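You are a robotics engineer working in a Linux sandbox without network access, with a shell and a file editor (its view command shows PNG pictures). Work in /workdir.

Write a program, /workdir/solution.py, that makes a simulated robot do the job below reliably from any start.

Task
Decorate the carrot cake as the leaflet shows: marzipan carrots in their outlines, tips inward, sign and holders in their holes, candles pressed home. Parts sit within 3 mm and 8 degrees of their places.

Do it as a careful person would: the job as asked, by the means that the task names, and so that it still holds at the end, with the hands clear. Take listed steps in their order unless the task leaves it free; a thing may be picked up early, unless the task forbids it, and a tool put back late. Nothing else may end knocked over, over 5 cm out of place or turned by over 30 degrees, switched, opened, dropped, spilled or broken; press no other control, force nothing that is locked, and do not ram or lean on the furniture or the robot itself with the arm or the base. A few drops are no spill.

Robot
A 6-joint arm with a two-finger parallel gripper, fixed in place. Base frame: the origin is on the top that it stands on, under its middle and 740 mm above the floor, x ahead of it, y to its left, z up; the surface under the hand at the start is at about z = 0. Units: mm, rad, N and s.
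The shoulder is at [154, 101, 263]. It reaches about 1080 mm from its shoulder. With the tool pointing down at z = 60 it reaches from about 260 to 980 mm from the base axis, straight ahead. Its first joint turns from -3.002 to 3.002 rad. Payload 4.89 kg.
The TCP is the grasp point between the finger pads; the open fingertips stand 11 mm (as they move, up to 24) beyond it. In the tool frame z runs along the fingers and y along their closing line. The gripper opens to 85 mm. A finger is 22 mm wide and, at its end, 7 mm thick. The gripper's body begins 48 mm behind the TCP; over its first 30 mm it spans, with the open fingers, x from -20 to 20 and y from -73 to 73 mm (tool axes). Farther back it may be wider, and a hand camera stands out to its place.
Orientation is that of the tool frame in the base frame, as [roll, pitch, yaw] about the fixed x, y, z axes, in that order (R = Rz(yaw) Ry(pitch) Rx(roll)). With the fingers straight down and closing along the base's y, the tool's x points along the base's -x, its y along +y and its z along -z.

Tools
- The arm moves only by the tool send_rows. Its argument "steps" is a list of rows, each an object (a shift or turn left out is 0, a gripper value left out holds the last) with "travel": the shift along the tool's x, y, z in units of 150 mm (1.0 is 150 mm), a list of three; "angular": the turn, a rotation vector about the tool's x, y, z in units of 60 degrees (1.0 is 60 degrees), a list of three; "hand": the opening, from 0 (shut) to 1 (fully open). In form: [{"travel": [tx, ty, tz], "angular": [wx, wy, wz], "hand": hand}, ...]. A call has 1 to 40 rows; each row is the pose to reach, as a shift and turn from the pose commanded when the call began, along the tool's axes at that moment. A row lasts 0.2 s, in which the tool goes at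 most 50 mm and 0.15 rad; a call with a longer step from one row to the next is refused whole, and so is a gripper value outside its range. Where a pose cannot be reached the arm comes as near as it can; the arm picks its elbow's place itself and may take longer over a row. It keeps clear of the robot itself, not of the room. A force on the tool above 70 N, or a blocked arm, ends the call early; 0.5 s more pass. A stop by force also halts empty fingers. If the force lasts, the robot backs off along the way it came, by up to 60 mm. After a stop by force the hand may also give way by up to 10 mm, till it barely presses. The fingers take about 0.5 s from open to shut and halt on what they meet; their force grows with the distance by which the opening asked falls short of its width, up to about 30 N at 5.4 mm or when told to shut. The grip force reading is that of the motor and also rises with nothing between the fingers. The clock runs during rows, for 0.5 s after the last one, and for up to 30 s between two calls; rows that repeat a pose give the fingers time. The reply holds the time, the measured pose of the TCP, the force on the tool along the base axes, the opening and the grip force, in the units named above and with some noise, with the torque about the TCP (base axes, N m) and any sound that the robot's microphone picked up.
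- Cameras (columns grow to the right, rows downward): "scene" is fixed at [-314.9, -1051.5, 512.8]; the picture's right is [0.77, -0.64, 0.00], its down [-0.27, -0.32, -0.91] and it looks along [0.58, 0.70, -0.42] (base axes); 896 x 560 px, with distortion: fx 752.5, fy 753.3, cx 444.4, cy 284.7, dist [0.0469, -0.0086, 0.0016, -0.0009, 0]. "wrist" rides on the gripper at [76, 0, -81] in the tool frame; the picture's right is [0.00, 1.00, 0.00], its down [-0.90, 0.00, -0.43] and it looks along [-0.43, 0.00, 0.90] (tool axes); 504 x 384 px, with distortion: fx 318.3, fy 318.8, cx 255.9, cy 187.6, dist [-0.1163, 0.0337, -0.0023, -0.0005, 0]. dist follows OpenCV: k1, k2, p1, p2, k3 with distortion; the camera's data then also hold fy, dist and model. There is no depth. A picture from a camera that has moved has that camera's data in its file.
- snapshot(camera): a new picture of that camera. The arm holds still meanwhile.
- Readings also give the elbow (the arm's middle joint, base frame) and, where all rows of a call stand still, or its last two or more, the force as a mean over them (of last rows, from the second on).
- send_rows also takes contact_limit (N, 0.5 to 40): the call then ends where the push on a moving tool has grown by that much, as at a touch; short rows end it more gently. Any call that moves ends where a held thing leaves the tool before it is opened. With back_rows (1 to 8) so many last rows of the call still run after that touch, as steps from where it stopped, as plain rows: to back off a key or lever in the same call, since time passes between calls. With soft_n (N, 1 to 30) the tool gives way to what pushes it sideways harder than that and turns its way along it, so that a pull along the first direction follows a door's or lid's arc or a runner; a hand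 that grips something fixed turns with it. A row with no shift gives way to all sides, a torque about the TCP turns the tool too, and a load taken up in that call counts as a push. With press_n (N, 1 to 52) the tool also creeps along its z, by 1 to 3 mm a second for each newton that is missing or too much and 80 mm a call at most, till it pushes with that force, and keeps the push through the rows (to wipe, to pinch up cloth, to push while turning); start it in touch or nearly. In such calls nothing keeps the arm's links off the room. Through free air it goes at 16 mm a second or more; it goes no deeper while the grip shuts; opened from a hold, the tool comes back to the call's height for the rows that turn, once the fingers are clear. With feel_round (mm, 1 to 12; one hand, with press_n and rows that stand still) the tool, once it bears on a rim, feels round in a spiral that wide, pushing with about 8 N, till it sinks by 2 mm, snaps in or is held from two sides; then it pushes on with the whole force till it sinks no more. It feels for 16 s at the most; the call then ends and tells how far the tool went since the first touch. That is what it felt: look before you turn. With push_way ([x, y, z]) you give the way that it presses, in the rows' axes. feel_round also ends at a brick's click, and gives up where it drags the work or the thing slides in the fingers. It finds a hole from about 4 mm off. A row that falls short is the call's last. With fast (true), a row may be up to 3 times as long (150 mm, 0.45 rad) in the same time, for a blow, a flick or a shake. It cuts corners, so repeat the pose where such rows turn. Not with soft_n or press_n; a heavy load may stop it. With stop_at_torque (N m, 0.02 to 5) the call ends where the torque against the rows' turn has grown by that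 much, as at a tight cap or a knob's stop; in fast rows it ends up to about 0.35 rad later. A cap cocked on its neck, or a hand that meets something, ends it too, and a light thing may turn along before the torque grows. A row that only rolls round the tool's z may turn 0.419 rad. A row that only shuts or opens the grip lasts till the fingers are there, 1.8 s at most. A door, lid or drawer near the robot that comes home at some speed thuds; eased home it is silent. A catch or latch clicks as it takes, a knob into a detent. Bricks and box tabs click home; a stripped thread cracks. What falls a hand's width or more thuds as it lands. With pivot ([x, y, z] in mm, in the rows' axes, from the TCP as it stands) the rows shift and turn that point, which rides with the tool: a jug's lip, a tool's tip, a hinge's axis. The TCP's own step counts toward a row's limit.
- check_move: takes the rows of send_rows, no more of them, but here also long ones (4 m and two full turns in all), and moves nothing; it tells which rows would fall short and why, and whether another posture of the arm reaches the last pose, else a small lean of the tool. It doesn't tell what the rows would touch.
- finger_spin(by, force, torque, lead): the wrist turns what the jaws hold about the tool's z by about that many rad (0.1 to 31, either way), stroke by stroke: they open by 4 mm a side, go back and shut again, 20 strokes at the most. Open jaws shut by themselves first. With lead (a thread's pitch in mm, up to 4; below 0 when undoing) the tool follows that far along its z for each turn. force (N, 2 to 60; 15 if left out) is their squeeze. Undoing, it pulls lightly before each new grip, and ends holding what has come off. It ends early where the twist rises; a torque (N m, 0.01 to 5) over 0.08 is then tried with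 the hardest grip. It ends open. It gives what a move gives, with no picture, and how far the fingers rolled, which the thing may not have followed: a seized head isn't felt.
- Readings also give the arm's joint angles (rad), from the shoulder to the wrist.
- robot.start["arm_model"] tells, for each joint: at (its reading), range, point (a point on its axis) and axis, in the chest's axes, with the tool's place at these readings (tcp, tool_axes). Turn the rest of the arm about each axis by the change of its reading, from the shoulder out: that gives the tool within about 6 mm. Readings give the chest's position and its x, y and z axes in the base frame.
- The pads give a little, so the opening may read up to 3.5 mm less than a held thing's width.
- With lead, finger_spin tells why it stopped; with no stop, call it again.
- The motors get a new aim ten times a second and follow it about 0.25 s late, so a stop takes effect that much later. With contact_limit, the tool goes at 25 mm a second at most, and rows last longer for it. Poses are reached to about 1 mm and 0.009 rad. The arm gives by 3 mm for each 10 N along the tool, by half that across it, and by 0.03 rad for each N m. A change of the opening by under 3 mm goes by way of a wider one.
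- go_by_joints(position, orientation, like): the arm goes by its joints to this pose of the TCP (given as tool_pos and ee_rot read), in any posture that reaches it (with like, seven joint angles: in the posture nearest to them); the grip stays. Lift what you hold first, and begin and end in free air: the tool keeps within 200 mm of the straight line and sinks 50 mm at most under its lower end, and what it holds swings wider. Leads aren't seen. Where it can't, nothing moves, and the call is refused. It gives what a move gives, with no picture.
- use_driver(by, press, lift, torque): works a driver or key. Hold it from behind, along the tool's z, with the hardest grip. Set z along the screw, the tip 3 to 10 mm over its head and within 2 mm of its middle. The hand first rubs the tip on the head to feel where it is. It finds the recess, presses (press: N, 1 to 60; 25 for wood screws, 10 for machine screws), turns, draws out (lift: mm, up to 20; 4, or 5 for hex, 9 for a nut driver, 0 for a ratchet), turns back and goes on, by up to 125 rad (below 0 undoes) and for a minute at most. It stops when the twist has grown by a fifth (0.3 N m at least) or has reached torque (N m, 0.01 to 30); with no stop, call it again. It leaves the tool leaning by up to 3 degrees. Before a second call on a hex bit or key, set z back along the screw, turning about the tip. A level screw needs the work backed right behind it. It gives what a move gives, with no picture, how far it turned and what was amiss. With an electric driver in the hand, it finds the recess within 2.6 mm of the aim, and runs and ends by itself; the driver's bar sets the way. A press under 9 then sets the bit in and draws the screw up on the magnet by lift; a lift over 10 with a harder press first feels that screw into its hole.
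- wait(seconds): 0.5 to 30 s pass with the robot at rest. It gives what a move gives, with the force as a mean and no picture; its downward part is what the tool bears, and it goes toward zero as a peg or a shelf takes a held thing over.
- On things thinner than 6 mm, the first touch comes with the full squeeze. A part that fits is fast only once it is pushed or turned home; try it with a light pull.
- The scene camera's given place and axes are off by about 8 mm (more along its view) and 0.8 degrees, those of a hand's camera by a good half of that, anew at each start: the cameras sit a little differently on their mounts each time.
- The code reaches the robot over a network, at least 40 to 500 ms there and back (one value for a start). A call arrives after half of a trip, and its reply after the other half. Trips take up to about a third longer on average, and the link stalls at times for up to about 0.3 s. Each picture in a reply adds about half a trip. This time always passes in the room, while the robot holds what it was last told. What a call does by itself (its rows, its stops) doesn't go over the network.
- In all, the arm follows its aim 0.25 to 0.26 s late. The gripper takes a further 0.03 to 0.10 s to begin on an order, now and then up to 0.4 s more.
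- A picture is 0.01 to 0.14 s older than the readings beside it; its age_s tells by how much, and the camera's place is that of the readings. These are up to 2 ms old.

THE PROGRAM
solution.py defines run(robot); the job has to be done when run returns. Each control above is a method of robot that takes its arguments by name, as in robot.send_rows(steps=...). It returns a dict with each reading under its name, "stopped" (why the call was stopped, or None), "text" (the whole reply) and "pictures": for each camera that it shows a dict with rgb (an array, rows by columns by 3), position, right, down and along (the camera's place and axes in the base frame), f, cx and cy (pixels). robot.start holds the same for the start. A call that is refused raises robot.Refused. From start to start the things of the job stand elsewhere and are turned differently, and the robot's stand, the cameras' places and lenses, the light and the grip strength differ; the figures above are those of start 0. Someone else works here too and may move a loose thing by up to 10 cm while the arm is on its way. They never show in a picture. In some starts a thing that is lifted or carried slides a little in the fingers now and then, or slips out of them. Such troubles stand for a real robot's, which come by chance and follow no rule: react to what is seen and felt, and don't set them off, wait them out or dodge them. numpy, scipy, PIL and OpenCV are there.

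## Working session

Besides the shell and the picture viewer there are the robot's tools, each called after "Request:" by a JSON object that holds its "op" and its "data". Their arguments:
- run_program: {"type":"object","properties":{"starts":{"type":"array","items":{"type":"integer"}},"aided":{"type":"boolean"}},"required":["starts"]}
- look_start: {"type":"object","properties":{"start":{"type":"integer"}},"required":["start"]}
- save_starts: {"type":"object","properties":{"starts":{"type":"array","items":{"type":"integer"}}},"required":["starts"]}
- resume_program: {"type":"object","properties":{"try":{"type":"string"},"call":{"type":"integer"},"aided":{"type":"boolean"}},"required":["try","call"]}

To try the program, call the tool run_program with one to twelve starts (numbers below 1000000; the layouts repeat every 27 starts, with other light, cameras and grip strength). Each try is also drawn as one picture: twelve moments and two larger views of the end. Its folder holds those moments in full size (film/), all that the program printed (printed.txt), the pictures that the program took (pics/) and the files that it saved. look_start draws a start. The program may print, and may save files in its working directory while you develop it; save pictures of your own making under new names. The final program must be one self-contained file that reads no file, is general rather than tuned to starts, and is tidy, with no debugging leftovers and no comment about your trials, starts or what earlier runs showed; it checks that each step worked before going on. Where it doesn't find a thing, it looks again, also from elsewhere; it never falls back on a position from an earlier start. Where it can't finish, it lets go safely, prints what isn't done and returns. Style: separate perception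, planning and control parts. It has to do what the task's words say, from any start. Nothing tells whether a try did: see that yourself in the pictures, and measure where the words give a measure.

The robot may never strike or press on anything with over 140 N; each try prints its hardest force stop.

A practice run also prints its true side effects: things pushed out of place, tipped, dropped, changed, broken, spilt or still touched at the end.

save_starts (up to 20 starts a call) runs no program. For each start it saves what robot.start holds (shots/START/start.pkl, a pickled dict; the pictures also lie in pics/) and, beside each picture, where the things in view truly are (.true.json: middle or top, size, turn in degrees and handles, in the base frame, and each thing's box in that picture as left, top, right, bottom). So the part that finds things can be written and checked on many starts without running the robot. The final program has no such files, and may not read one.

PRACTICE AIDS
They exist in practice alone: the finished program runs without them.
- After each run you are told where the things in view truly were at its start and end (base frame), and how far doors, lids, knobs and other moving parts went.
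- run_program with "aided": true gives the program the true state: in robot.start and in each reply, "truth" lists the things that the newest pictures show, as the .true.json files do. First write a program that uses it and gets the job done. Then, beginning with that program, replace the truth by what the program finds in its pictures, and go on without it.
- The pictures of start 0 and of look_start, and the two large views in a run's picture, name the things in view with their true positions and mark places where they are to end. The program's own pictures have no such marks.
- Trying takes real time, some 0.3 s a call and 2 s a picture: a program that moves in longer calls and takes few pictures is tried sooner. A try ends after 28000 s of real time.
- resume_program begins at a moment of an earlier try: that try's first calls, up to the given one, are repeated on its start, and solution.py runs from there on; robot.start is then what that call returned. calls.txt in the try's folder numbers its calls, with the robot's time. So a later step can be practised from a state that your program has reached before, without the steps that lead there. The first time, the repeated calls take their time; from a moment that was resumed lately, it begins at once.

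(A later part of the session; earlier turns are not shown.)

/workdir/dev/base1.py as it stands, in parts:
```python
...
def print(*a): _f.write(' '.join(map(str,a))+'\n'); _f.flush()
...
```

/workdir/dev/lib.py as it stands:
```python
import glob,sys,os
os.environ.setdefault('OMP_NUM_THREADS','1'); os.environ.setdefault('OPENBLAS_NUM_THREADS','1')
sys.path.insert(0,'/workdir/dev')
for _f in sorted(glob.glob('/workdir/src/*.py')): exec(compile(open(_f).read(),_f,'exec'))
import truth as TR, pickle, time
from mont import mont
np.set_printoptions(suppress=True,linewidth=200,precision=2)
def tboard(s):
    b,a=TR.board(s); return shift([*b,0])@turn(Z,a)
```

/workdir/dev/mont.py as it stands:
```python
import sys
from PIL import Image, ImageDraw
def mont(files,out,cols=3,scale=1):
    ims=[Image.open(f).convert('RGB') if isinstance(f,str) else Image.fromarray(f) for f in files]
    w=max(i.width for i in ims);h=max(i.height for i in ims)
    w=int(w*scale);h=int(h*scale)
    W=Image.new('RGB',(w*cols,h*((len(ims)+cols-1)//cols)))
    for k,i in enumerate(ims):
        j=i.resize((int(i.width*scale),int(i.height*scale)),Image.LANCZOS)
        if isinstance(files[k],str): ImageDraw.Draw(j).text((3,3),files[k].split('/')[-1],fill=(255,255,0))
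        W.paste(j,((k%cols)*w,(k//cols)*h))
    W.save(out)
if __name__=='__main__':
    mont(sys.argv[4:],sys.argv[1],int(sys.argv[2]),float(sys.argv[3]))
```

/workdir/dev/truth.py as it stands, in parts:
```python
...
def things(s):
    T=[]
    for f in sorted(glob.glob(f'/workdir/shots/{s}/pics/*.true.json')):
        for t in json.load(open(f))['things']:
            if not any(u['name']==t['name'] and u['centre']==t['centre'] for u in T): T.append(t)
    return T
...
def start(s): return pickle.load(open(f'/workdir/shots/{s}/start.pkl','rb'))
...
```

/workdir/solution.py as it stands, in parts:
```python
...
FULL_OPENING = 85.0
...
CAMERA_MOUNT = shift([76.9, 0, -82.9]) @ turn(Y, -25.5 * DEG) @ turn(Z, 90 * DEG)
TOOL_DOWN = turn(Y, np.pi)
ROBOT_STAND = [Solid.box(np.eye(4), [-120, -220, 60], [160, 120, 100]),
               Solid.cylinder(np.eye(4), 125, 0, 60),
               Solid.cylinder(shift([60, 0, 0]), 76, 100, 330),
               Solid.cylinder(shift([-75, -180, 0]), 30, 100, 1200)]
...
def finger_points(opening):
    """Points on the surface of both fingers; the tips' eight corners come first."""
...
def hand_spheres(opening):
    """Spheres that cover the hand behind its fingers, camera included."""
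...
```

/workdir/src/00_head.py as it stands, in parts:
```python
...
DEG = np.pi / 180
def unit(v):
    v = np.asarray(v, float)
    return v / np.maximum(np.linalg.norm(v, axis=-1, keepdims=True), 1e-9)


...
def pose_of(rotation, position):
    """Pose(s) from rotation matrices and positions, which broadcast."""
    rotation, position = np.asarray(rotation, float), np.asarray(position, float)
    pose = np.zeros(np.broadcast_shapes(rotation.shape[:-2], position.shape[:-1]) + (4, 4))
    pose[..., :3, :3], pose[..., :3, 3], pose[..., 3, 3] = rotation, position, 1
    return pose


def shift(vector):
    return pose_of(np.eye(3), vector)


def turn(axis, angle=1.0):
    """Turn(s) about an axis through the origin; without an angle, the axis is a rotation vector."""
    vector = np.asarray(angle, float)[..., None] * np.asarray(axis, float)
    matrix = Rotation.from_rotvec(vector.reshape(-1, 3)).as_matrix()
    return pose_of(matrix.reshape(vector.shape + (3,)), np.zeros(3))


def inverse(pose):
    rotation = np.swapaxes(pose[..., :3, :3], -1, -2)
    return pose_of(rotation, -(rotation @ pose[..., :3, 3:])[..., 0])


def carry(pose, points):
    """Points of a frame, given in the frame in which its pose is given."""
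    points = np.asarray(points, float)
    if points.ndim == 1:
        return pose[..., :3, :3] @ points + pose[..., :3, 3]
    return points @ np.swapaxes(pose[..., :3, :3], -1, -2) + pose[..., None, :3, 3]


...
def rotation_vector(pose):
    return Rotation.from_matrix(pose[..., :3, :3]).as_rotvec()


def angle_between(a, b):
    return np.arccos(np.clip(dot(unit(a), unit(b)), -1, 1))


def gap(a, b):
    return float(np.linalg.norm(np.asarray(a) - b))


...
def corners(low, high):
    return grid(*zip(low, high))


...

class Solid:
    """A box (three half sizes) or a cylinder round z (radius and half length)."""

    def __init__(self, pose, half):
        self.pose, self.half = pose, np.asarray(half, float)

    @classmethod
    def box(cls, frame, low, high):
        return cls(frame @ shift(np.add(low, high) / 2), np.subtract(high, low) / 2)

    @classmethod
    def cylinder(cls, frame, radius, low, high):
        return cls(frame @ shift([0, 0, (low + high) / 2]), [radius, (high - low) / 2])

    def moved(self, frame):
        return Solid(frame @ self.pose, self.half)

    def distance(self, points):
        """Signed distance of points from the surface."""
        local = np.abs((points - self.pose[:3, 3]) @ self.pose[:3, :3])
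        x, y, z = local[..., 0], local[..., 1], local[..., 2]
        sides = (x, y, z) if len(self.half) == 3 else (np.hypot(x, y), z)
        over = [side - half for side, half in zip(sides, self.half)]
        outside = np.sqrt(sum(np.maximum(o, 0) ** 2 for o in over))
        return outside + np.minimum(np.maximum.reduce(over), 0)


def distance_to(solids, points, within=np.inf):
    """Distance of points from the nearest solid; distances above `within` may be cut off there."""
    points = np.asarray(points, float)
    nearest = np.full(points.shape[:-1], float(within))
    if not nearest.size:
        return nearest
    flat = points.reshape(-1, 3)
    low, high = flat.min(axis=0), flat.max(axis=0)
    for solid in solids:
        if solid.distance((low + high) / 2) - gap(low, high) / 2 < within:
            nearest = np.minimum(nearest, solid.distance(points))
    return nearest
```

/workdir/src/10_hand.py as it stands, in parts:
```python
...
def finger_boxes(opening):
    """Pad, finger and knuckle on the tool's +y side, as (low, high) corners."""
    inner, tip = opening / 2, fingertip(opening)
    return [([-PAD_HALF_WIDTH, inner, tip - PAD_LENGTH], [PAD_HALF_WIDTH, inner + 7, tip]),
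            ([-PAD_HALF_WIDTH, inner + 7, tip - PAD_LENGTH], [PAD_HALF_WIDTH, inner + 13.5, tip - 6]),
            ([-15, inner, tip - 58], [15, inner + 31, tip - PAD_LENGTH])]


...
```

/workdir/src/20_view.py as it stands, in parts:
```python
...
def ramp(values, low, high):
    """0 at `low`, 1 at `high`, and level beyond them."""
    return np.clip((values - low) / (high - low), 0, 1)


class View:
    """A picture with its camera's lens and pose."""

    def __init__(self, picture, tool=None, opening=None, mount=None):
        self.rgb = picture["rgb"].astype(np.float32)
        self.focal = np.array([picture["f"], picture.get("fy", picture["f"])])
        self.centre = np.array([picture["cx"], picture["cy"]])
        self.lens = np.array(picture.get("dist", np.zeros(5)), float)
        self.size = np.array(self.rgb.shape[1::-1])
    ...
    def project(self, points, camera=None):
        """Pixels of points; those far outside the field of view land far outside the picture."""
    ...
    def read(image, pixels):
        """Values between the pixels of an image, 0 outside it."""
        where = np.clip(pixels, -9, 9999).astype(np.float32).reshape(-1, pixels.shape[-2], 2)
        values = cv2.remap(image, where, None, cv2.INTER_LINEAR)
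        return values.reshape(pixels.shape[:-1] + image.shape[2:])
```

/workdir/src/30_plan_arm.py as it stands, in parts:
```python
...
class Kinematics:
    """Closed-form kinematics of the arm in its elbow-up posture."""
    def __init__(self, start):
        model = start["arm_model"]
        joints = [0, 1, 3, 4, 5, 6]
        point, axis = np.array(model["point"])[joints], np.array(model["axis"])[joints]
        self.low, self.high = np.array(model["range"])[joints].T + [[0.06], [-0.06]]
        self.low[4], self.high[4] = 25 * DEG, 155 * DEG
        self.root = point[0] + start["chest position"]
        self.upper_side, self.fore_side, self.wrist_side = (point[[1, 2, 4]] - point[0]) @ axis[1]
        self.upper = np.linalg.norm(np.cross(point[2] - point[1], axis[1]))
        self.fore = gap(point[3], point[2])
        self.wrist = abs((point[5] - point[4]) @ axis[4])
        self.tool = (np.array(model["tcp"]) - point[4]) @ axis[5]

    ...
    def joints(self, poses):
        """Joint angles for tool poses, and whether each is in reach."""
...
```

```bash
cd /workdir && cat > src/15_things.py <<'E'


# ======================================================================================
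# Shapes: the board and the cake
# ======================================================================================

# The board's frame lies on the table under its middle, x toward the leaflet and y toward the paper.
BOARD_HALF = np.array([150.0, 235.0])
BOARD_TOP = 10.0
PAPER = np.array([[-131.0, 135.0], [49.0, 225.0]])
RACK_HOLES_X = (-105, -50, 5, 60)
CANDLE_RACK_Y = -210
SIGN_STAND = np.array([97.0, 180.0])
WORK_AREA = np.array([[-330.0, -420.0], [190.0, 370.0]])
CLUTTER_HEIGHT = 105.0


def furniture(board):
    """The board, its racks, the leaflet and the room behind it."""
    leaflet = board @ shift([163, 0, 0]) @ turn(Y, 27 * DEG)
    return [Solid.box(board, [*-BOARD_HALF, -20], [*BOARD_HALF, BOARD_TOP]),
            Solid.box(board, [-121, -165, 0], [76, -135, 31]),
            Solid.box(board, [-121, -225, 0], [76, -195, 25]),
            Solid.box(board, [82, 145, 0], [112, 215, 29]),
            Solid.box(leaflet, [0, -212, 0], [30, 212, 300]),
            Solid.box(board, [355, -1500, 0], [600, 1500, 1500]),
            Solid.box(board, [135, -1500, 620], [600, 1500, 1500])]


# The cake's frame lies on its axis, level with the middle of its rings, x toward the sign's holes.
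RING_LEVEL = 68.0
RING_RADIUS = 6.5
ICING_LEVEL = -2.0
HOLDER_HOLES = np.array([[38.18, 38.18, 0], [38.18, -38.18, 0], [-38.18, -38.18, 0], [-38.18, 38.18, 0]])
SIGN_HOLES = np.array([[64.0, 18, 0], [64.0, -18, 0]])
RINGS = np.concatenate([HOLDER_HOLES, SIGN_HOLES])
OUTLINE_HEADINGS = (90 * DEG, 180 * DEG, 270 * DEG)
OUTLINE = np.array([[18.3, 0], [20.5, 5], [52, 11.5], [70, 10.5], [70, -10.5], [52, -11.5], [20.5, -5]])
E
cat > src/22_find.py <<'E'


class Plan:
    """Colour evidence from some views, laid out on a level plane."""

    def __init__(self, views, colours, middle, reach, cell):
        self.cell, steps = cell, np.arange(-reach, reach + cell / 2, cell)
        self.points = middle + np.stack(np.broadcast_arrays(steps[None], steps[:, None], 0), axis=-1)
        total, count = 0, 0
        for view in views:
            pixels = view.project(self.points)
            layers = np.stack([view.clear * view.colour(name) for name in colours] + [view.clear], axis=-1)
            values = view.read(layers, pixels)
            total, count = total + values[..., :-1], count + values[..., -1:]
        self.evidence = (total / np.maximum(count, 1)).astype(np.float32)

    def match(self, pattern, radius, turns):
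        """The pose at which a pattern (points -> weights of the colours) fits best, and its score."""
        half = int(radius / self.cell)
        steps = np.arange(-half, half + 1) * self.cell
        flat = np.stack(np.meshgrid(steps, steps), axis=-1)
        best = (-np.inf, None)
        for angle in np.arange(turns) * 2 * np.pi / turns:
            weights = pattern(flat @ turn(Z, angle)[:2, :2]).astype(np.float32)
            scores = cv2.matchTemplate(self.evidence, weights, cv2.TM_CCORR) / np.maximum(weights, 0).sum()
            _, score, _, (column, row) = cv2.minMaxLoc(scores)
            if score > best[0]:
                best = (score, shift(self.points[row + half, column + half]) @ turn(Z, angle))
        return best[1], best[0]


def within(points, low, high):
    return np.all((points > low) & (points < high), axis=-1)


def board_pattern(points):
    """Weights of wood, table and cream round the board's middle."""
    board, paper = within(points, -BOARD_HALF, BOARD_HALF), within(points, *PAPER)
    border = within(points, -BOARD_HALF - 50, BOARD_HALF + 50) & ~board
    leaflet = border & within(points, [BOARD_HALF[0], -200], [np.inf, 200])
    areas = np.stack([board & ~paper, paper, border & ~leaflet, leaflet], axis=-1)
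    return areas @ np.array([[1, -1, 0], [-1, -1, 1], [-1, 0.3, 0], [-0.5, -0.5, 0.5]])


def find_board(views):
    """The board's rough pose, or None."""
    plan = Plan(views, ("wood", "table", "cream"), np.array([300, 0, BOARD_TOP]), 1050, 5.0)
    pose, score = plan.match(board_pattern, 350, 120)
    return shift([0, 0, -BOARD_TOP]) @ pose if score > 0.25 else None
E
cat >> src/20_view.py <<'E'

    @cached_property
    def tones(self):
        """Brightness (green), and the logarithms of red and of blue over green."""
        red, green, blue = np.moveaxis(cv2.GaussianBlur(self.rgb, (0, 0), 0.6) + 4, -1, 0)
        return green, np.log(red / green), np.log(blue / green)

    def colour(self, name):
        """How well each pixel fits a colour, from 0 to 1."""
        return COLOURS[name](*self.tones).astype(np.float32)

    @cached_property
    def clear(self):
        """1 where the hand does not hide the view, else 0."""
        mask = np.ones(self.rgb.shape[:2], np.uint8)
        if self.tool is not None:
            boxes = [corners(low, high) for low, high in finger_boxes(self.opening)]
            boxes += [box * [1, -1, 1] for box in boxes] + [corners([-20, -66, -70], [20, 66, -46])]
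            for box in boxes:
                pixels = self.project(carry(self.tool, box))
                cv2.fillConvexPoly(mask, cv2.convexHull(np.round(pixels).astype(np.int32)), 0)
        return cv2.erode(mask, np.ones((9, 9), np.uint8)).astype(np.float32)
E
python3 - <<'E'
s=open('/workdir/src/20_view.py').read()
s=s.replace('''class View:''','''def band(values, middle, width):
    """1 within `width` of the middle, and 0 beyond twice that."""
    return ramp(np.abs(values - middle), 2 * width, width)


COLOURS = {
    "wood": lambda light, red, blue: band(red, 0.31, 0.11) * band(blue, -0.43, 0.14),
    "table": lambda light, red, blue: ramp(red, 0.0, -0.04) * band(blue, -0.08, 0.08) * ramp(light, 40, 70),
    "cream": lambda light, red, blue: band(red, 0.05, 0.06) * band(blue, -0.10, 0.08) * ramp(light, 90, 130),
}


class View:''')
open('/workdir/src/20_view.py','w').write(s)
E
cat > /tmp/p.py <<'E'
from lib import *
for s in range(27):
    st=TR.start(s); B=tboard(s); v=View(st['pictures']['scene']); t=time.time()
    plan = Plan([v], ("wood", "table", "cream"), np.array([300, 0, BOARD_TOP]), 1050, 5.0)
    pose, score = plan.match(board_pattern, 350, 120)
    E=inverse(B)@pose
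    print(s,round(score,2),E[:2,3],np.degrees(rotation_vector(E))[2].round(1),round(time.time()-t,1))
E
./py /tmp/p.py
```

```text
0 0.53 [ 3. 10.] -3.0 4.6
1 0.55 [-12.   5.] 0.0 4.4
2 0.57 [ -7. -30.] 0.0 4.4
3 0.57 [-28.86 -24.74] -0.0 4.3
4 0.62 [-21.79 -10.6 ] -0.0 4.2
5 0.55 [-22.   0.] 0.0 4.4
6 0.49 [ -2. -10.] -3.0 4.3
7 0.52 [2.96 0.01] -0.0 4.4
8 0.54 [3. 0.] -0.0 4.5
9 0.63 [-34.95 -35.26] -1.0 4.5
10 0.64 [-12. -20.] 0.0 4.4
11 0.57 [ -9.77 -21.2 ] -0.0 4.3
12 0.65 [13. 10.] -0.0 4.0
13 0.53 [6.49 7.79] -0.0 3.8
14 0.55 [-7. -5.] 0.0 4.3
15 0.61 [  0.3  -32.34] -0.0 4.1
16 0.6 [-17. -15.] 3.0 4.2
17 0.65 [-12.  -5.] 0.0 4.1
18 0.57 [ -7. -30.] 0.0 4.3
19 0.55 [ -2. -40.] 0.0 4.3
20 0.56 [-47. -30.] 0.0 4.4
21 0.62 [7.38 3.02] -0.0 4.1
22 0.61 [-10.66  -0.87] -0.0 4.1
23 0.57 [-27.  -5.] 0.0 4.4
24 0.53 [-2. 25.] 0.0 4.4
25 0.59 [ 3. 10.] 0.0 4.3
26 0.61 [ -2. -25.] 0.0 4.8
```

```bash
cd /workdir && python3 - <<'E'
s=open('src/00_head.py').read()
a=s.index('class Solid:'); b=s.index('def distance_to')
s=s[:a]+'''@dataclass
class Solid:
    """A box (three half sizes), or a cylinder round z (two); a tube has its wall's middle at `ring`."""

    pose: np.ndarray
    half: np.ndarray
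    ring: float = 0.0

    @classmethod
    def box(cls, frame, low, high):
        return cls(frame @ shift(np.add(low, high) / 2), np.subtract(high, low) / 2)

    @classmethod
    def cylinder(cls, frame, radius, low, high, ring=0.0):
        return cls(frame @ shift([0, 0, (low + high) / 2]), np.array([radius, (high - low) / 2]), ring)

    def moved(self, frame):
        return Solid(frame @ self.pose, self.half, self.ring)

    def distance(self, points):
        """Signed distance of points from the surface."""
        local = np.abs((points - self.pose[:3, 3]) @ self.pose[:3, :3])
        x, y, z = local[..., 0], local[..., 1], local[..., 2]
        sides = (x, y, z) if len(self.half) == 3 else (np.abs(np.hypot(x, y) - self.ring), z)
        over = [side - half for side, half in zip(sides, self.half)]
        outside = np.sqrt(sum(np.maximum(o, 0) ** 2 for o in over))
        return outside + np.minimum(np.maximum.reduce(over), 0)


'''+s[b:]
open('src/00_head.py','w').write(s)
s=open('src/30_plan_arm.py').read()
s=s.replace("25 * DEG, 155 * DEG","35 * DEG, 142 * DEG")
open('src/30_plan_arm.py','w').write(s)
E
cat >> src/15_things.py <<'E'
CAKE_SOLIDS = [Solid.cylinder(np.eye(4), 105, -RING_LEVEL, -54),
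               Solid.cylinder(np.eye(4), 82, -RING_LEVEL, ICING_LEVEL),
               Solid.cylinder(np.eye(4), 4.5, ICING_LEVEL, 4.5, ring=77.5),
               *(Solid.cylinder(shift(ring), RING_RADIUS, ICING_LEVEL, 1) for ring in RINGS)]
TABLE = Solid.box(np.eye(4), [-2000, -2000, -100], [2000, 2000, 0])
E
cat > src/17_world.py <<'E'


@dataclass(eq=False)
class Part:
    """A thing to put on the cake. Its seat is the place on the cake in which it was seen to sit."""

    kind: object
    pose: np.ndarray
    seat: int = None

    @property
    def position(self):
        return self.pose[:3, 3]


@dataclass
class World:
    """What is known of the things on the table."""

    board: np.ndarray
    cake: np.ndarray = None
    parts: list = field(default_factory=list)

    def fixtures(self):
        cake = [] if self.cake is None else [solid.moved(self.cake) for solid in CAKE_SOLIDS]
        return [TABLE, *furniture(self.board), *cake]

    def solids(self, without=None):
        parts = [part for part in self.parts if part is not without]
        return self.fixtures() + [solid.moved(part.pose) for part in parts for solid in part.kind.solids]

    def in_sight(self, eyes, points, skip=14.0, margin=0.0):
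        """Whether the lines from points toward eyes are free, but for their first `skip` mm."""
        lines = points[..., None, :] + unit(eyes - points)[..., None, :] * (skip + np.arange(16)[:, None] * 9)
        return distance_to(self.fixtures()[1:] + ROBOT_STAND, lines, margin + 1).min(axis=-1) > margin
E
cat > src/32_plan_path.py <<'E'


class Trouble(Exception):
    """A step did not go as planned."""


@dataclass
class Hand:
    """The hand's opening and, in the tool's frame, points on what it holds."""

    opening: float
    load: np.ndarray = field(default_factory=lambda: np.zeros((0, 3)))

    @property
    def points(self):
        return np.concatenate([finger_points(round(self.opening)), self.load])

    @property
    def spheres(self):
        return hand_spheres(round(self.opening))

    def lowest(self, poses):
        spheres = carry(poses, self.spheres[:, :3])[..., 2] - self.spheres[:, 3]
        return np.minimum(carry(poses, self.points)[..., 2].min(axis=-1), spheres.min(axis=-1))


class Paths:
    """Plans motions of the arm that keep clear of everything in the world."""

    ROW_SHIFT, ROW_TURN = 42.0, 0.12
    TRAVEL_MARGIN = 14.0
    JOINT_EFFORT = np.array([1.5, 1.5, 1.5, 0.8, 0.8, 0.6])

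    def __init__(self, kinematics, world):
        self.kinematics, self.world = kinematics, world
        self.random = np.random.default_rng(0)

    def slack(self, poses, hand, solids, most=20.0):
        """Free room round fingers, hand and arm beyond what each needs; -inf out of reach."""
        q, reached = self.kinematics.joints(poses)
        centres, radii = self.kinematics.spheres(q)
        bodies = [(carry(poses, hand.points), 0.0, 0.0, 4.0),
                  (carry(poses, hand.spheres[:, :3]), hand.spheres[:, 3], 3.0, 6.0),
                  (centres, radii, 8.0, 8.0)]
        room = np.where(reached, most, -np.inf)
        for points, radius, from_things, from_stand in bodies:
            for group, need in ((solids, from_things), (ROBOT_STAND, from_stand)):
                distance = distance_to(group, points, most + need + np.max(radius))
                room = np.minimum(room, (distance - radius).min(axis=-1) - need)
        return room

    def effort(self, start, q):
        return np.linalg.norm((q - start) * self.JOINT_EFFORT, axis=-1)

    def _rows(self, waypoints, fineness=1):
        """Tool poses along straight lines in joint space."""
        rows = []
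        for a, b in zip(waypoints, waypoints[1:]):
            poses = self.kinematics.poses(np.linspace(a, b, 9))
            steps = inverse(poses[:-1]) @ poses[1:]
            count = 8 * max(np.linalg.norm(steps[:, :3, 3], axis=1).max() / self.ROW_SHIFT,
                            np.linalg.norm(rotation_vector(steps), axis=1).max() / self.ROW_TURN)
            rows.append(np.linspace(a, b, fineness * int(np.ceil(count)) + 1)[1:])
        return self.kinematics.poses(np.concatenate(rows))

    def _raised(self, pose, hand, solids, height):
        """Joint angles as far above a pose as is free, up to where the hand clears `height`."""
        rise = np.linspace(0, max(height - hand.lowest(pose), 0), 9)
        poses = shift(rise[:, None] * Z) @ pose
        room = self.slack(poses, hand, solids)
        q = self.kinematics.joints(poses)[0]
        free = (room > min(room[0], self.TRAVEL_MARGIN) - 0.5) & (np.abs(q[:, 5] - q[0, 5]) < 1)
        return q[max(np.cumprod(free).sum() - 1, 0)]

    def route(self, start, goal, hand, without=None):
        """Rows from one tool pose to another, over the loose things unless the way is short."""
        solids, ends = self.world.solids(without), np.stack([start, goal])
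        first, last = self.kinematics.joints(ends)[0]
        end_room = np.maximum(self.slack(ends, hand, solids), -20)
        low = min(hand.lowest(ends).min(), CLUTTER_HEIGHT) - 12
        near = gap(start[:3, 3], goal[:3, 3]) < 160
        heights = [0] * near + [CLUTTER_HEIGHT + 15, 180, 250]
        raised = [[self._raised(end, hand, solids, height) for end in ends] for height in heights]
        for attempt in range(160):
            a, b = raised[attempt % len(raised)]
            spread = 0.6 * np.sqrt(attempt // len(raised) / 40)
            via = (a + b) / 2 + spread * self.random.normal(size=6) * [0.8, 0.5, 0.5, 1, 1, 0.5]
            waypoints = [first, a, via, b, last] if spread else [first, a, b, last]
            poses = self._rows(waypoints, fineness=2)
            from_ends = np.linalg.norm(poses[:, None, :3, 3] - ends[:, :3, 3], axis=-1)
            need = np.minimum((end_room + 0.1 * from_ends).min(axis=1), self.TRAVEL_MARGIN) - 1
            if np.all(hand.lowest(poses) > low) and np.all(self.slack(poses, hand, solids) > need):
                return self._rows(waypoints)
        raise Trouble("no free way for the arm")

    def viewpoints(self, start, target, distance, hand, mount, earlier=(), lean=15 * DEG, height=45.0):
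        """Tool poses from which the hand's camera sees a point, best first.

        They look from about `lean` off the vertical, from another side than the earlier eyes did,
        and keep the hand above `height`.
        """
        tilts = [np.eye(4)] + [turn(axis, angle * DEG) for axis in (X, Y) for angle in (-40, -20, 20, 40)]
        spins = turn(Z, np.arange(18) * 20 * DEG)
        tools = (spins[:, None] @ TOOL_DOWN @ np.array(tilts)).reshape(-1, 4, 4)
        aims = unit([[0, -0.1, 1], [-0.28, -0.15, 1], [0.28, -0.15, 1], [0, -0.28, 1]])
        cameras = np.repeat(tools @ mount, len(aims), axis=0)
        rays = (cameras[:, :3, :3] @ np.tile(aims, (len(tools), 1))[..., None])[..., 0]
        cameras[:, :3, 3] = target - distance * rays
        poses = cameras @ inverse(mount)
        q, reached = self.kinematics.joints(poses)
        cost = self.effort(self.kinematics.joints(start)[0], q) + 3 * np.abs(angle_between(rays, -Z) - lean)
        cost += angle_between(poses[:, :3, 2], -Z) + 0.2 * (np.arange(len(poses)) % len(aims) > 0)
        for eye in earlier:
            cost += 14 * np.maximum(32 * DEG - angle_between(rays, target - eye), 0)
        usable = reached & (hand.lowest(poses) > height)
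        usable[usable] = self.world.in_sight(cameras[usable, :3, 3], target + 8 * Z, skip=25, margin=6)
        order, solids = np.flatnonzero(usable)[np.argsort(cost[usable])], self.world.solids()
        for batch in np.array_split(order, len(order) // 40 + 1):
            if len(batch):
                yield from poses[batch][self.slack(poses[batch], hand, solids) > self.TRAVEL_MARGIN]
E
cat > src/40_arm.py <<'E'


# ======================================================================================
# Control
# ======================================================================================


class Arm:
    """Moves the tool along poses given in the base frame, and reads the robot's senses."""

    def __init__(self, robot):
        self.robot, self.reading = robot, robot.start
        self.order = FULL_OPENING

    @property
    def pose(self):
        return pose_of(Rotation.from_euler("xyz", self.reading["ee_rot"]).as_matrix(), self.reading["tool_pos"])

    @property
    def opening(self):
        return float(self.reading["opening"])

    def _steps(self, poses):
        """Rows for poses; their rotation vectors run on past half a turn without a jump."""
        moves = inverse(self.pose) @ poses
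        steps, last = [], np.zeros(3)
        for move, vector in zip(moves, rotation_vector(moves)):
            last = min(vector, vector - 2 * np.pi * unit(vector), key=lambda option: gap(option, last))
            steps.append({"travel": (move[:3, 3] / 150).tolist(), "angular": (last / (60 * DEG)).tolist(),
                          "hand": self.order / FULL_OPENING})
        return steps

    def _send(self, steps, **options):
        try:
            self.reading = self.robot.send_rows(steps=steps, **options)
        except self.robot.Refused as refusal:
            raise Trouble(f"a move was refused: {refusal}") from refusal

    def allows(self, poses):
        """Whether the robot itself finds all these poses in reach, one after the other."""
        chosen = np.unique(np.linspace(0, len(poses) - 1, 40).round().astype(int))
        try:
            return "fall short" not in self.robot.check_move(steps=self._steps(poses[chosen]))["text"]
        except self.robot.Refused:
            return False

    def follow(self, poses):
        """Goes through poses in free air."""
        while len(poses):
            turned = np.linalg.norm(rotation_vector(inverse(self.pose) @ poses[:39]), axis=1)
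            count = max(int(np.cumprod(turned < 2.0).sum()), 1)
            steps, poses = self._steps(poses[:count]), poses[count:]
            self._send(steps if len(poses) else steps + steps[-1:])
            if self.reading["stopped"] or "out of reach" in self.reading["text"]:
                raise Trouble(f"a move ended early: {self.reading['stopped'] or 'out of reach'}")

    def snapshot(self, mount):
        picture = self.robot.snapshot(camera="wrist")["pictures"]["wrist"]
        return View(picture, self.pose, self.opening, mount)

    def overview(self):
        return View(self.robot.snapshot(camera="scene")["pictures"]["scene"])
E
cat > dev/build.py <<'E'
import glob,sys
src=''.join(open(f).read() for f in sorted(glob.glob('/workdir/src/*.py')))
for f in sys.argv[1:]: src+='\n\n'+open(f).read()
open('/workdir/solution.py','w').write(src)
compile(src,'solution.py','exec'); print(len(src.splitlines()),'lines')
E
cat > dev/rec.py <<'E'
import pickle,time,traceback
np.set_printoptions(suppress=True,linewidth=200,precision=2)
_f=open('log.txt','w')
def log(*a): _f.write(' '.join(map(str,a))+'\n'); _f.flush()
class Rec:
    """records calls"""
    def __init__(s,r): s.r=r; s.start=r.start; s.Refused=r.Refused; s.last=r.start; s.shots=[]; s.tag=''; s.truth=r.start.get('truth'); s.n=0; s.t0=time.time()
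    def _note(s,name,L,extra=''):
        s.last=L; s.n+=1
        more=[l for l in L['text'].split('\n') if l.split(':')[0] not in('clock','tool_pos','ee_rot','force','ft_torque','opening','grasp_force','joint angles','elbow','chest position','chest axes',"joints allow a turn about the tool's z of")]
        log(f"   #{s.n} t={L['clock']}",name,extra,L['tool_pos'],np.degrees(L['ee_rot']).round(),'F',L['force'],'o',L['opening'],L['grasp_force'],L['stopped'] or '',more or '')
        return L
    def send_rows(s,steps,**k): return s._note('rows',s.r.send_rows(steps=steps,**k),f'{len(steps)} {k or ""}')
    def wait(s,**k): return s._note('wait',s.r.wait(**k))
    def check_move(s,**k):
        r=s.r.check_move(**k); s.n+=1; log(f'   #{s.n} check',r['text'][:170]); return r
    def snapshot(s,camera):
        r=s.r.snapshot(camera=camera); s.truth=r.get('truth'); s.n+=1
        s.shots.append(dict(tag=s.tag,camera=camera,picture=r['pictures'][camera],truth=s.truth,reading={k:v for k,v in s.last.items() if k not in('pictures','truth')}))
        log(f'   #{s.n} snap',len(s.shots)-1,camera,s.tag); return r
    def save(s): pickle.dump(s.shots,open('shots.pkl','wb')); log('real',round(time.time()-s.t0),'cpu',round(time.process_time()))
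E
cat > dev/survey.py <<'E'
class _K: solids=[Solid.cylinder(np.eye(4),36,-40,45)]
def run(robot):
    R=Rec(robot)
    try: survey(R)
    except Exception: log(traceback.format_exc()); print('FAILED')
    R.save()
def survey(R):
    arm=Arm(R); board=find_board([View(R.start['pictures']['scene'])])
    world=World(board); P=Paths(Kinematics(R.start),world); hand=Hand(85); known={}
    def look(tag,target,dist,**k):
        R.tag=tag
        for pose in P.viewpoints(arm.pose,target,dist,hand,CAMERA_MOUNT,**k):
            try: rows=P.route(arm.pose,pose,hand)
            except Trouble as e: log('noroute'); continue
            if not arm.allows(rows): continue
            arm.follow(rows); v=arm.snapshot(CAMERA_MOUNT)
            for t in R.truth: known[(t['name'],tuple(t['centre']))]=t
            return v
        log('NO VIEW',tag,target)
    log('board',board[:2,3])
    for t in R.truth: known[(t['name'],tuple(t['centre']))]=t
    look('survey',carry(board,[-60,0,40]),350,height=200,lean=10*DEG)
    sg=[t for t in known.values() if t['name']=='birthday sign'][0]; ck=[t for t in known.values() if t['name']=='carrot cake'][0]
    world.board=shift([*sg['centre'][:2],0])@turn(Z,(sg['yaw']+90)*DEG)@shift([-97,-180,0])
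    world.cake=shift([*ck['centre'][:2],ck['centre'][2]+32])@turn(Z,(ck['yaw']+90)*DEG)
    for p in ([-170,190,0],[50,200,0],[60,-220,0],[-170,-230,0]): look('survey',carry(world.board,p),330,height=150,lean=8*DEG)
    eyes=[]
    for d,l in ((200,5),(170,30),(260,30),(170,30)):
        v=look('cake',world.cake[:3,3],d,earlier=eyes,lean=l*DEG,height=115); eyes.append(v.eye)
    world.parts=[Part(_K,shift(t['centre'])) for t in known.values() if t['name'] in('birthday sign','birthday candle')]
    todo=[t for t in known.values() if t['name'] in('candle holder','marzipan carrot','birthday sign')]+[t for t in known.values() if t['name']=='birthday candle'][:1]
    log('known',len(todo))
    while todo:
        t=min(todo,key=lambda t:gap(t['centre'],arm.pose[:3,3])); todo.remove(t); eyes=[]
        for k in range(2):
            v=look((t['name'],t['centre']),np.array(t['centre']),190,earlier=eyes,lean=(30 if 'birthday' in t['name'] else 18)*DEG,height=55)
            if v is not None: eyes.append(v.eye)
E
./py dev/build.py dev/rec.py dev/survey.py && cat > /tmp/p.py <<'E'
from lib import *
for s in (0,8,19,13):
    st=TR.start(s); T=TR.things(s); w=World(tboard(s)); K=Kinematics(st); P=Paths(K,w); hand=Hand(85)
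    ck=[t for t in T if t['name']=='carrot cake'][0]; w.cake=shift([*ck['centre'][:2],78])
    pose=pose_of(Rotation.from_euler('xyz',st['ee_rot']).as_matrix(),st['tool_pos'])
    tg=[(carry(w.board,p),330,150,8) for p in ([-60,0,40],[-170,190,0],[50,200,0],[60,-220,0],[-170,-230,0])]+[(np.array(t['centre']),190,55,18) for t in T if t['name'] in('candle holder','marzipan carrot')]
    for p,d,h,l in tg:
        t=time.time(); g=next(P.viewpoints(pose,p,d,hand,CAMERA_MOUNT,height=h,lean=l*DEG),None)
        if g is None: print(s,'none',p); continue
        t1=time.time(); r=P.route(pose,g,hand); pose=g
        print(s,p.round(),g[:3,3].round(),np.degrees(angle_between(g[:3,2],-Z)).round(),np.degrees(K.joints(g)[0]).round(),len(r),round(t1-t,2),round(time.time()-t1,2))
E
./py /tmp/p.py
```

```text
751 lines
0 none [ 152. -470.   40.]
0 [  42. -280.    0.] [ 120. -346.  221.] 20.0 [-92.  -4. 127. 111. 106. -50.] 12 0.03 0.08
0 [ 262. -270.    0.] [ 278. -283.  242.] 0.0 [-75. -15. 134. 119.  90. -35.] 5 0.03 0.07
0 [ 272. -690.    0.] [ 323. -602.  221.] 20.0 [ -73.   25.  100.  139.  105. -135.] 16 0.03 0.08
0 [  42. -700.    0.] [ 120. -634.  221.] 20.0 [ -91.   23.  103.  139.  105. -133.] 5 0.03 0.07
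0 [ -37. -366.    8.] [  17. -417.   87.] 20.0 [-103.   19.  137.  161.  109. -104.] 9 0.03 0.08
0 [ -14. -423.   17.] [  54. -452.   96.] 20.0 [ -99.   20.  135.  165.  107. -120.] 3 0.04 0.09
0 [ 330. -646.   18.] [ 289. -584.   97.] 20.0 [ -78.   33.  114.  165.   97. -159.] 11 0.04 0.09
0 [  73. -492.   18.] [  83. -484.  114.] 0.0 [-103.   18.  125.  143.   90. -143.] 9 0.05 0.09
0 [  73. -430.   17.] [ 124. -454.  109.] 0.0 [ -99.   16.  130.  145.   90. -139.] 2 0.04 0.1
0 [ 220. -300.   17.] [ 226. -289.  113.] 0.0 [ -84.   -0.  148.  148.   90. -144.] 7 0.04 0.08
0 [ 357. -175.    7.] [ 355. -163.  103.] 0.0 [ -52.    2.  148.  151.   90. -152.] 8 0.03 0.08
8 none [ 480. -252.   40.]
8 [ 670. -142.    0.] [ 674. -122.  242.] 0.0 [ -24.   22.   94.  116.   90. -104.] 19 0.03 0.12
8 [ 680. -362.    0.] [ 684. -342.  242.] 0.0 [ -40.   33.   77.  110.   90. -120.] 6 0.02 0.05
8 [ 260. -372.    0.] [ 356. -407.  221.] 20.0 [-63.  17. 103. 105. 103. -41.] 16 0.03 0.05
8 [ 250. -142.    0.] [ 328. -208.  221.] 20.0 [-57.  -4. 125. 102.  96. -16.] 5 0.03 0.05
8 [ 404. -399.   18.] [ 414. -407.  114.] 0.0 [-63.  23. 116. 139.  90. -23.] 7 0.02 0.05
8 [ 254. -445.   19.] [ 260. -456.  115.] 0.0 [-82.  19. 123. 142.  90. -22.] 6 0.02 0.06
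8 [ 197. -313.   17.] [ 203. -324.  113.] 0.0 [-88.   3. 145. 148.  90. -28.] 4 0.02 0.07
8 [ 161. -315.    8.] [ 167. -326.  104.] 0.0 [-95.   3. 147. 151.  90. -35.] 1 0.02 0.06
8 [ 777. -400.    7.] [ 750. -350.  105.] 20.0 [ -40.   44.   88.  150.   80. -119.] 24 0.02 0.08
8 [ 660. -154.    7.] [ 662. -142.  103.] 0.0 [ -26.   32.  103.  135.   90. -106.] 9 0.03 0.06
8 [ 724. -240.    7.] [ 726. -228.  103.] 0.0 [ -30.   41.   86.  127.   90. -110.] 3 0.03 0.08
19 none [ 152. -420.   40.]
19 [  42. -230.    0.] [  93. -318.  221.] 20.0 [-99.  -7. 129. 106. 102. -37.] 11 0.04 0.09
19 [ 262. -220.    0.] [ 278. -233.  242.] 0.0 [-72. -23. 138. 116.  90. -32.] 5 0.03 0.05
19 [ 272. -640.    0.] [ 291. -647.  242.] 0.0 [-82.  30.  82. 112.  90. -62.] 11 0.02 0.05
19 [  42. -650.    0.] [  58. -663.  242.] 0.0 [-102.   27.   87.  114.   90.  -62.] 6 0.02 0.05
19 [  63. -760.    8.] [  73. -768.  104.] 0.0 [-99.  49.  72. 120.  90. -59.] 5 0.02 0.05
19 [ 287. -771.    8.] [ 299. -775.  104.] 0.0 [-82.  54.  61. 115.  90. -62.] 8 0.02 0.05
19 [ 353. -670.   17.] [ 365. -674.  113.] 0.0 [-76.  44.  78. 123.  90. -56.] 3 0.03 0.06
19 [ 105. -676.    8.] [ 115. -684.  104.] 0.0 [-97.  39.  90. 129.  90. -57.] 9 0.02 0.06
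19 [ -17. -423.    7.] [  19. -485.   72.] 40.0 [-99.  37. 100. 104. 114. -32.] 11 0.03 0.07
19 [ 351. -164.    7.] [ 334. -236.   86.] 20.0 [-62.  15. 132. 126.  91.  -2.] 15 0.03 0.07
19 [ 162. -147.    7.] [ 229. -171.   72.] 40.0 [-56.  16. 139. 121. 112. -29.] 7 0.03 0.09
13 none [517.48 161.51  40.  ]
13 [574. 374.   0.] [594. 374. 242.] 0.0 [ 23.  25.  89. 115.  90.  23.] 7 0.02 0.05
13 [737. 225.   0.] [756. 218. 242.] 0.0 [  7.  35.  73. 109.  90.  27.] 6 0.03 0.04
13 [447. -79.   0.] [549. -79. 221.] 20.0 [-21.  17. 102. 100.  97. -20.] 10 0.03 0.05
13 [277.  77.   0.] [379.  77. 221.] 20.0 [ -8.  -6. 127. 102.  93.  -8.] 6 0.03 0.04
13 [310. -22.  17.] [364.  29.  96.] 20.0 [-16.   7. 139. 128.  95. -15.] 4 0.02 0.05
13 [474. 237.  18.] [486. 241. 114.] 0.0 [ 14.  18. 124. 143.  90.  -6.] 9 0.03 0.05
13 [ 463. -154.   17.] [ 475. -158.  113.] 0.0 [-38.  13. 132. 145.  90. -18.] 13 0.02 0.06
13 [194.  62.   8.] [249.  16.  73.] 40.0 [-40.   8. 149. 117.  90.  -0.] 10 0.02 0.06
13 [777. 282.   7.] [789. 278. 103.] 0.0 [ 11.  50.  69. 119.  90.  31.] 22 0.03 0.07
13 [507. 415.   7.] [561. 466.  86.] 20.0 [ 28.  47.  76. 105.  81.  27.] 11 0.02 0.07
13 [595. 294.  17.] [649. 345.  96.] 20.0 [ 17.  47.  73. 101.  84.  16.] 4 0.03 0.07
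```

Request:
{"op": "run_program", "data": {"starts": [0,1,8,19], "aided": true}}

```text
start 0: the program ran to its end; ended at 89 s after 81 calls; force stops 0; side effects: none; picture: runs/010_start0/film.png
truly, at the start (base frame, mm): carrot cake middle [212.0, -470.0, 46.0], turned -90.0 degrees; candle holder middle [-37.0, -366.0, 8.0], turned 68.0 degrees; candle holder middle [-14.0, -423.0, 17.0], turned 20.0 degrees; candle holder middle [330.0, -646.0, 18.0], turned 18.0 degrees; candle holder middle [73.0, -492.0, 18.0], turned 50.0 degrees; marzipan carrot middle [73.0, -430.0, 17.0], turned -79.0 degrees; marzipan carrot middle [220.0, -300.0, 17.0], turned -173.0 degrees; marzipan carrot middle [357.0, -175.0, 7.0], turned -18.0 degrees; birthday sign middle [309.0, -290.0, 48.0], turned -90.0 degrees; birthday candle middle [107.0, -680.0, 41.0], turned 90.0 degrees; birthday candle middle [162.0, -680.0, 41.0], turned 90.0 degrees; birthday candle middle [217.0, -680.0, 41.0], turned 90.0 degrees; birthday candle middle [272.0, -680.0, 41.0], turned 90.0 degrees; leaflet middle [472.0, -470.0, 133.0], turned -90.0 degrees
truly, at the end (base frame, mm): carrot cake middle [212.0, -470.0, 46.0], turned -90.0 degrees; candle holder middle [-37.0, -366.0, 8.0], turned 68.0 degrees; candle holder middle [-14.0, -423.0, 17.0], turned 20.0 degrees; candle holder middle [330.0, -646.0, 18.0], turned 18.0 degrees; candle holder middle [73.0, -492.0, 18.0], turned 50.0 degrees; marzipan carrot middle [73.0, -430.0, 17.0], turned -79.0 degrees; marzipan carrot middle [220.0, -300.0, 17.0], turned -173.0 degrees; marzipan carrot middle [357.0, -175.0, 7.0], turned -18.0 degrees; birthday sign middle [309.0, -290.0, 48.0], turned -90.0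 degrees; birthday candle middle [107.0, -680.0, 41.0], turned 90.0 degrees; birthday candle middle [162.0, -680.0, 41.0], turned 90.0 degrees; birthday candle middle [217.0, -680.0, 41.0], turned 90.0 degrees; birthday candle middle [272.0, -680.0, 41.0], turned 90.0 degrees; leaflet middle [472.0, -470.0, 133.0], turned -90.0 degrees; cake board middle [212.0, -470.0, 16.0], turned -90.0 degrees

start 1: the program ran to its end; ended at 92 s after 83 calls; force stops 0; side effects: none; picture: runs/010_start1/film.png
truly, at the start (base frame, mm): carrot cake middle [262.0, -470.0, 46.0], turned -90.0 degrees; candle holder middle [164.0, -283.0, 19.0], turned 89.0 degrees; candle holder middle [65.0, -415.0, 17.0], turned 1.0 degrees; candle holder middle [59.0, -658.0, 17.0], turned -32.0 degrees; candle holder middle [183.0, -730.0, 8.0], turned 38.0 degrees; marzipan carrot middle [100.0, -535.0, 13.0], turned -7.0 degrees; marzipan carrot middle [294.0, -179.0, 7.0], turned -131.0 degrees; marzipan carrot middle [309.0, -276.0, 17.0], turned -134.0 degrees; birthday sign middle [359.0, -290.0, 48.0], turned -90.0 degrees; birthday candle middle [157.0, -680.0, 41.0], turned 90.0 degrees; birthday candle middle [212.0, -680.0, 41.0], turned 90.0 degrees; birthday candle middle [267.0, -680.0, 41.0], turned 90.0 degrees; birthday candle middle [322.0, -680.0, 41.0], turned 90.0 degrees; leaflet middle [522.0, -470.0, 133.0], turned -90.0 degrees
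truly, at the end (base frame, mm): carrot cake middle [262.0, -470.0, 46.0], turned -90.0 degrees; candle holder middle [164.0, -283.0, 19.0], turned 89.0 degrees; candle holder middle [65.0, -415.0, 17.0], turned 1.0 degrees; candle holder middle [59.0, -658.0, 17.0], turned -32.0 degrees; candle holder middle [183.0, -730.0, 8.0], turned 38.0 degrees; marzipan carrot middle [100.0, -535.0, 13.0], turned -7.0 degrees; birthday sign middle [359.0, -290.0, 48.0], turned -90.0 degrees; birthday candle middle [157.0, -680.0, 41.0], turned 90.0 degrees; birthday candle middle [212.0, -680.0, 41.0], turned 90.0 degrees; birthday candle middle [267.0, -680.0, 41.0], turned 90.0 degrees; birthday candle middle [322.0, -680.0, 41.0], turned 90.0 degrees; cake board middle [262.0, -470.0, 16.0], turned -90.0 degrees

start 8: the program ran to its end; ended at 77 s after 82 calls; force stops 0; side effects: none; picture: runs/010_start8/film.png
truly, at the start (base frame, mm): carrot cake middle [485.0, -191.0, 46.0], turned 97.0 degrees; candle holder middle [404.0, -399.0, 18.0], turned 24.0 degrees; candle holder middle [254.0, -445.0, 19.0], turned -72.0 degrees; candle holder middle [197.0, -313.0, 17.0], turned 155.0 degrees; candle holder middle [161.0, -315.0, 8.0], turned -111.0 degrees; marzipan carrot middle [777.0, -400.0, 7.0], turned -73.0 degrees; marzipan carrot middle [660.0, -154.0, 7.0], turned 1.0 degrees; marzipan carrot middle [724.0, -240.0, 7.0], turned -92.0 degrees; birthday sign middle [660.0, -409.0, 48.0], turned -180.0 degrees; birthday candle middle [270.0, -207.0, 41.0], turned 0.0 degrees; birthday candle middle [270.0, -262.0, 41.0], turned 0.0 degrees; birthday candle middle [270.0, -317.0, 41.0], turned 0.0 degrees; birthday candle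 middle [270.0, -372.0, 41.0], turned 0.0 degrees; leaflet middle [480.0, -572.0, 133.0], turned 180.0 degrees
truly, at the end (base frame, mm): carrot cake middle [485.0, -191.0, 46.0], turned 97.0 degrees; candle holder middle [404.0, -399.0, 18.0], turned 24.0 degrees; candle holder middle [197.0, -313.0, 17.0], turned 155.0 degrees; candle holder middle [161.0, -315.0, 8.0], turned -111.0 degrees; marzipan carrot middle [777.0, -400.0, 7.0], turned -73.0 degrees; marzipan carrot middle [660.0, -154.0, 7.0], turned 1.0 degrees; marzipan carrot middle [724.0, -240.0, 7.0], turned -92.0 degrees; birthday sign middle [660.0, -409.0, 48.0], turned -180.0 degrees; birthday candle middle [270.0, -207.0, 41.0], turned 0.0 degrees; birthday candle middle [270.0, -262.0, 41.0], turned 0.0 degrees; birthday candle middle [270.0, -317.0, 41.0], turned 0.0 degrees; birthday candle middle [270.0, -372.0, 41.0], turned 0.0 degrees; cake board middle [480.0, -312.0, 16.0], turned -180.0 degrees; leaflet middle [480.0, -572.0, 133.0], turned 180.0 degrees

start 19: the program ran to its end; ended at 96 s after 84 calls; force stops 0; side effects: none; picture: runs/010_start19/film.png
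truly, at the start (base frame, mm): carrot cake middle [212.0, -420.0, 46.0], turned -90.0 degrees; candle holder middle [63.0, -760.0, 8.0], turned 166.0 degrees; candle holder middle [287.0, -771.0, 8.0], turned 166.0 degrees; candle holder middle [353.0, -670.0, 17.0], turned -137.0 degrees; candle holder middle [105.0, -676.0, 8.0], turned -98.0 degrees; marzipan carrot middle [-17.0, -423.0, 7.0], turned -52.0 degrees; marzipan carrot middle [351.0, -164.0, 7.0], turned -33.0 degrees; marzipan carrot middle [162.0, -147.0, 7.0], turned -18.0 degrees; birthday sign middle [309.0, -240.0, 48.0], turned -90.0 degrees; birthday candle middle [107.0, -630.0, 41.0], turned 90.0 degrees; birthday candle middle [162.0, -630.0, 41.0], turned 90.0 degrees; birthday candle middle [217.0, -630.0, 41.0], turned 90.0 degrees; birthday candle middle [272.0, -630.0, 41.0], turned 90.0 degrees; cake board middle [212.0, -420.0, 16.0], turned -90.0 degrees
truly, at the end (base frame, mm): carrot cake middle [212.0, -420.0, 46.0], turned -90.0 degrees; candle holder middle [63.0, -760.0, 8.0], turned 166.0 degrees; candle holder middle [287.0, -771.0, 8.0], turned 166.0 degrees; candle holder middle [353.0, -670.0, 17.0], turned -137.0 degrees; candle holder middle [105.0, -676.0, 8.0], turned -98.0 degrees; marzipan carrot middle [-17.0, -423.0, 7.0], turned -52.0 degrees; marzipan carrot middle [351.0, -164.0, 7.0], turned -33.0 degrees; marzipan carrot middle [162.0, -147.0, 7.0], turned -18.0 degrees; birthday sign middle [309.0, -240.0, 48.0], turned -90.0 degrees; birthday candle middle [107.0, -630.0, 41.0], turned 90.0 degrees; birthday candle middle [162.0, -630.0, 41.0], turned 90.0 degrees; birthday candle middle [217.0, -630.0, 41.0], turned 90.0 degrees; birthday candle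 middle [272.0, -630.0, 41.0], turned 90.0 degrees; leaflet middle [474.0, -435.0, 133.0], turned -91.0 degrees; cake board middle [212.0, -420.0, 16.0], turned -90.0 degrees
```

```bash
cd /workdir; ls runs; for d in runs/010*; do tail -n1 $d/log.txt; grep -v '#' $d/log.txt; done; head -40 runs/010_start0/log.txt
```

```text
002_start1
004_start0
005_start0
006_start25
007_start20
007_start8
008_start8
009_start0
010_start0
010_start1
010_start19
010_start8
real 115 cpu 9
board [ 215. -460.]
known 9
real 115 cpu 9
real 117 cpu 10
board [ 250. -465.]
known 9
real 117 cpu 10
real 122 cpu 9
board [ 210. -460.]
known 9
real 122 cpu 9
real 108 cpu 10
board [ 480. -315.]
known 9
real 108 cpu 10
board [ 215. -460.]
   #1 check every row is in reach
   #2 t=7.4 rows 10  [259.2, -455.1, 280.4] [-180.  -20.  180.] F [0.4, 0.5, -0.1] o 84.8 0.0  
   #3 snap 0 wrist survey
   #4 check every row is in reach
   #5 t=10.2 rows 7  [122.4, -345.4, 221.0] [180. -20. 140.] F [-0.2, 0.3, -0.7] o 84.8 0.0  
   #6 snap 1 wrist survey
   #7 check every row is in reach
   #8 t=12.9 rows 6  [275.9, -283.0, 242.0] [-180.    0.  140.] F [0.5, -0.6, 0.4] o 84.8 0.0  
   #9 snap 2 wrist survey
   #10 check every row is in reach
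   #11 t=17.8 rows 17  [323.1, -604.5, 221.7] [-180.  -20. -120.] F [-0.2, 0.4, -1.0] o 84.8 0.1  
   #12 snap 3 wrist survey
   #13 check every row is in reach
   #14 t=20.5 rows 6  [119.9, -632.6, 219.3] [ 180.  -20. -140.] F [0.1, 1.0, 0.1] o 84.8 0.0  
   #15 snap 4 wrist survey
   #16 check every row is in reach
   #17 t=23.5 rows 7  [244.4, -442.9, 193.6] [-180.    0. -140.] F [2.0, 1.0, -0.6] o 84.8 0.1  
   #18 snap 5 wrist cake
   #19 check every row is in reach
   #20 t=26.6 rows 8  [204.3, -471.0, 156.7] [ 180.   20. -180.] F [0.4, -0.4, 0.9] o 84.8 0.0  
   #21 snap 6 wrist cake
   #22 check every row is in reach
   #23 t=30.1 rows 10  [197.2, -445.0, 252.5] [180.  20. 120.] F [0.2, 0.7, -0.2] o 84.8 0.1  
   #24 snap 7 wrist cake
   #25 check every row is in reach
   #26 t=33.2 rows 8  [252.1, -504.8, 151.8] [-180.   -0.   80.] F [-0.8, 0.4, -0.6] o 84.8 0.0  
   #27 snap 8 wrist cake
known 9
   #28 check every row is in reach
   #29 t=36.2 rows 7  [327.1, -660.2, 114.4] [-180.   -0.   80.] F [-0.5, 0.6, -0.2] o 84.8 0.0  
   #30 snap 9 wrist ('candle holder', [330.0, -646.0, 18.0])
   #31 check every row is in reach
   #32 t=39.7 rows 10  [315.7, -699.5, 109.9] [180.   0. 140.] F [0.8, 0.3, -0.3] o 84.8 0.1  
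   #33 snap 10 wrist ('candle holder', [330.0, -646.0, 18.0])
   #34 check every row is in reach
   #35 t=43.2 rows 10  [142.1, -687.0, 132.8] [-160.    0.  100.] F [0.0, -0.1, 0.6] o 84.8 0.1  
   #36 snap 11 wrist ('birthday candle', [107.0, -680.0, 41.0])
   #37 check every row is in reach
   #38 t=45.5 rows 4  [60.5, -711.4, 132.8] [-180.    0.  100.] F [-0.9, 0.3, 0.0] o 84.8 0.1  
```

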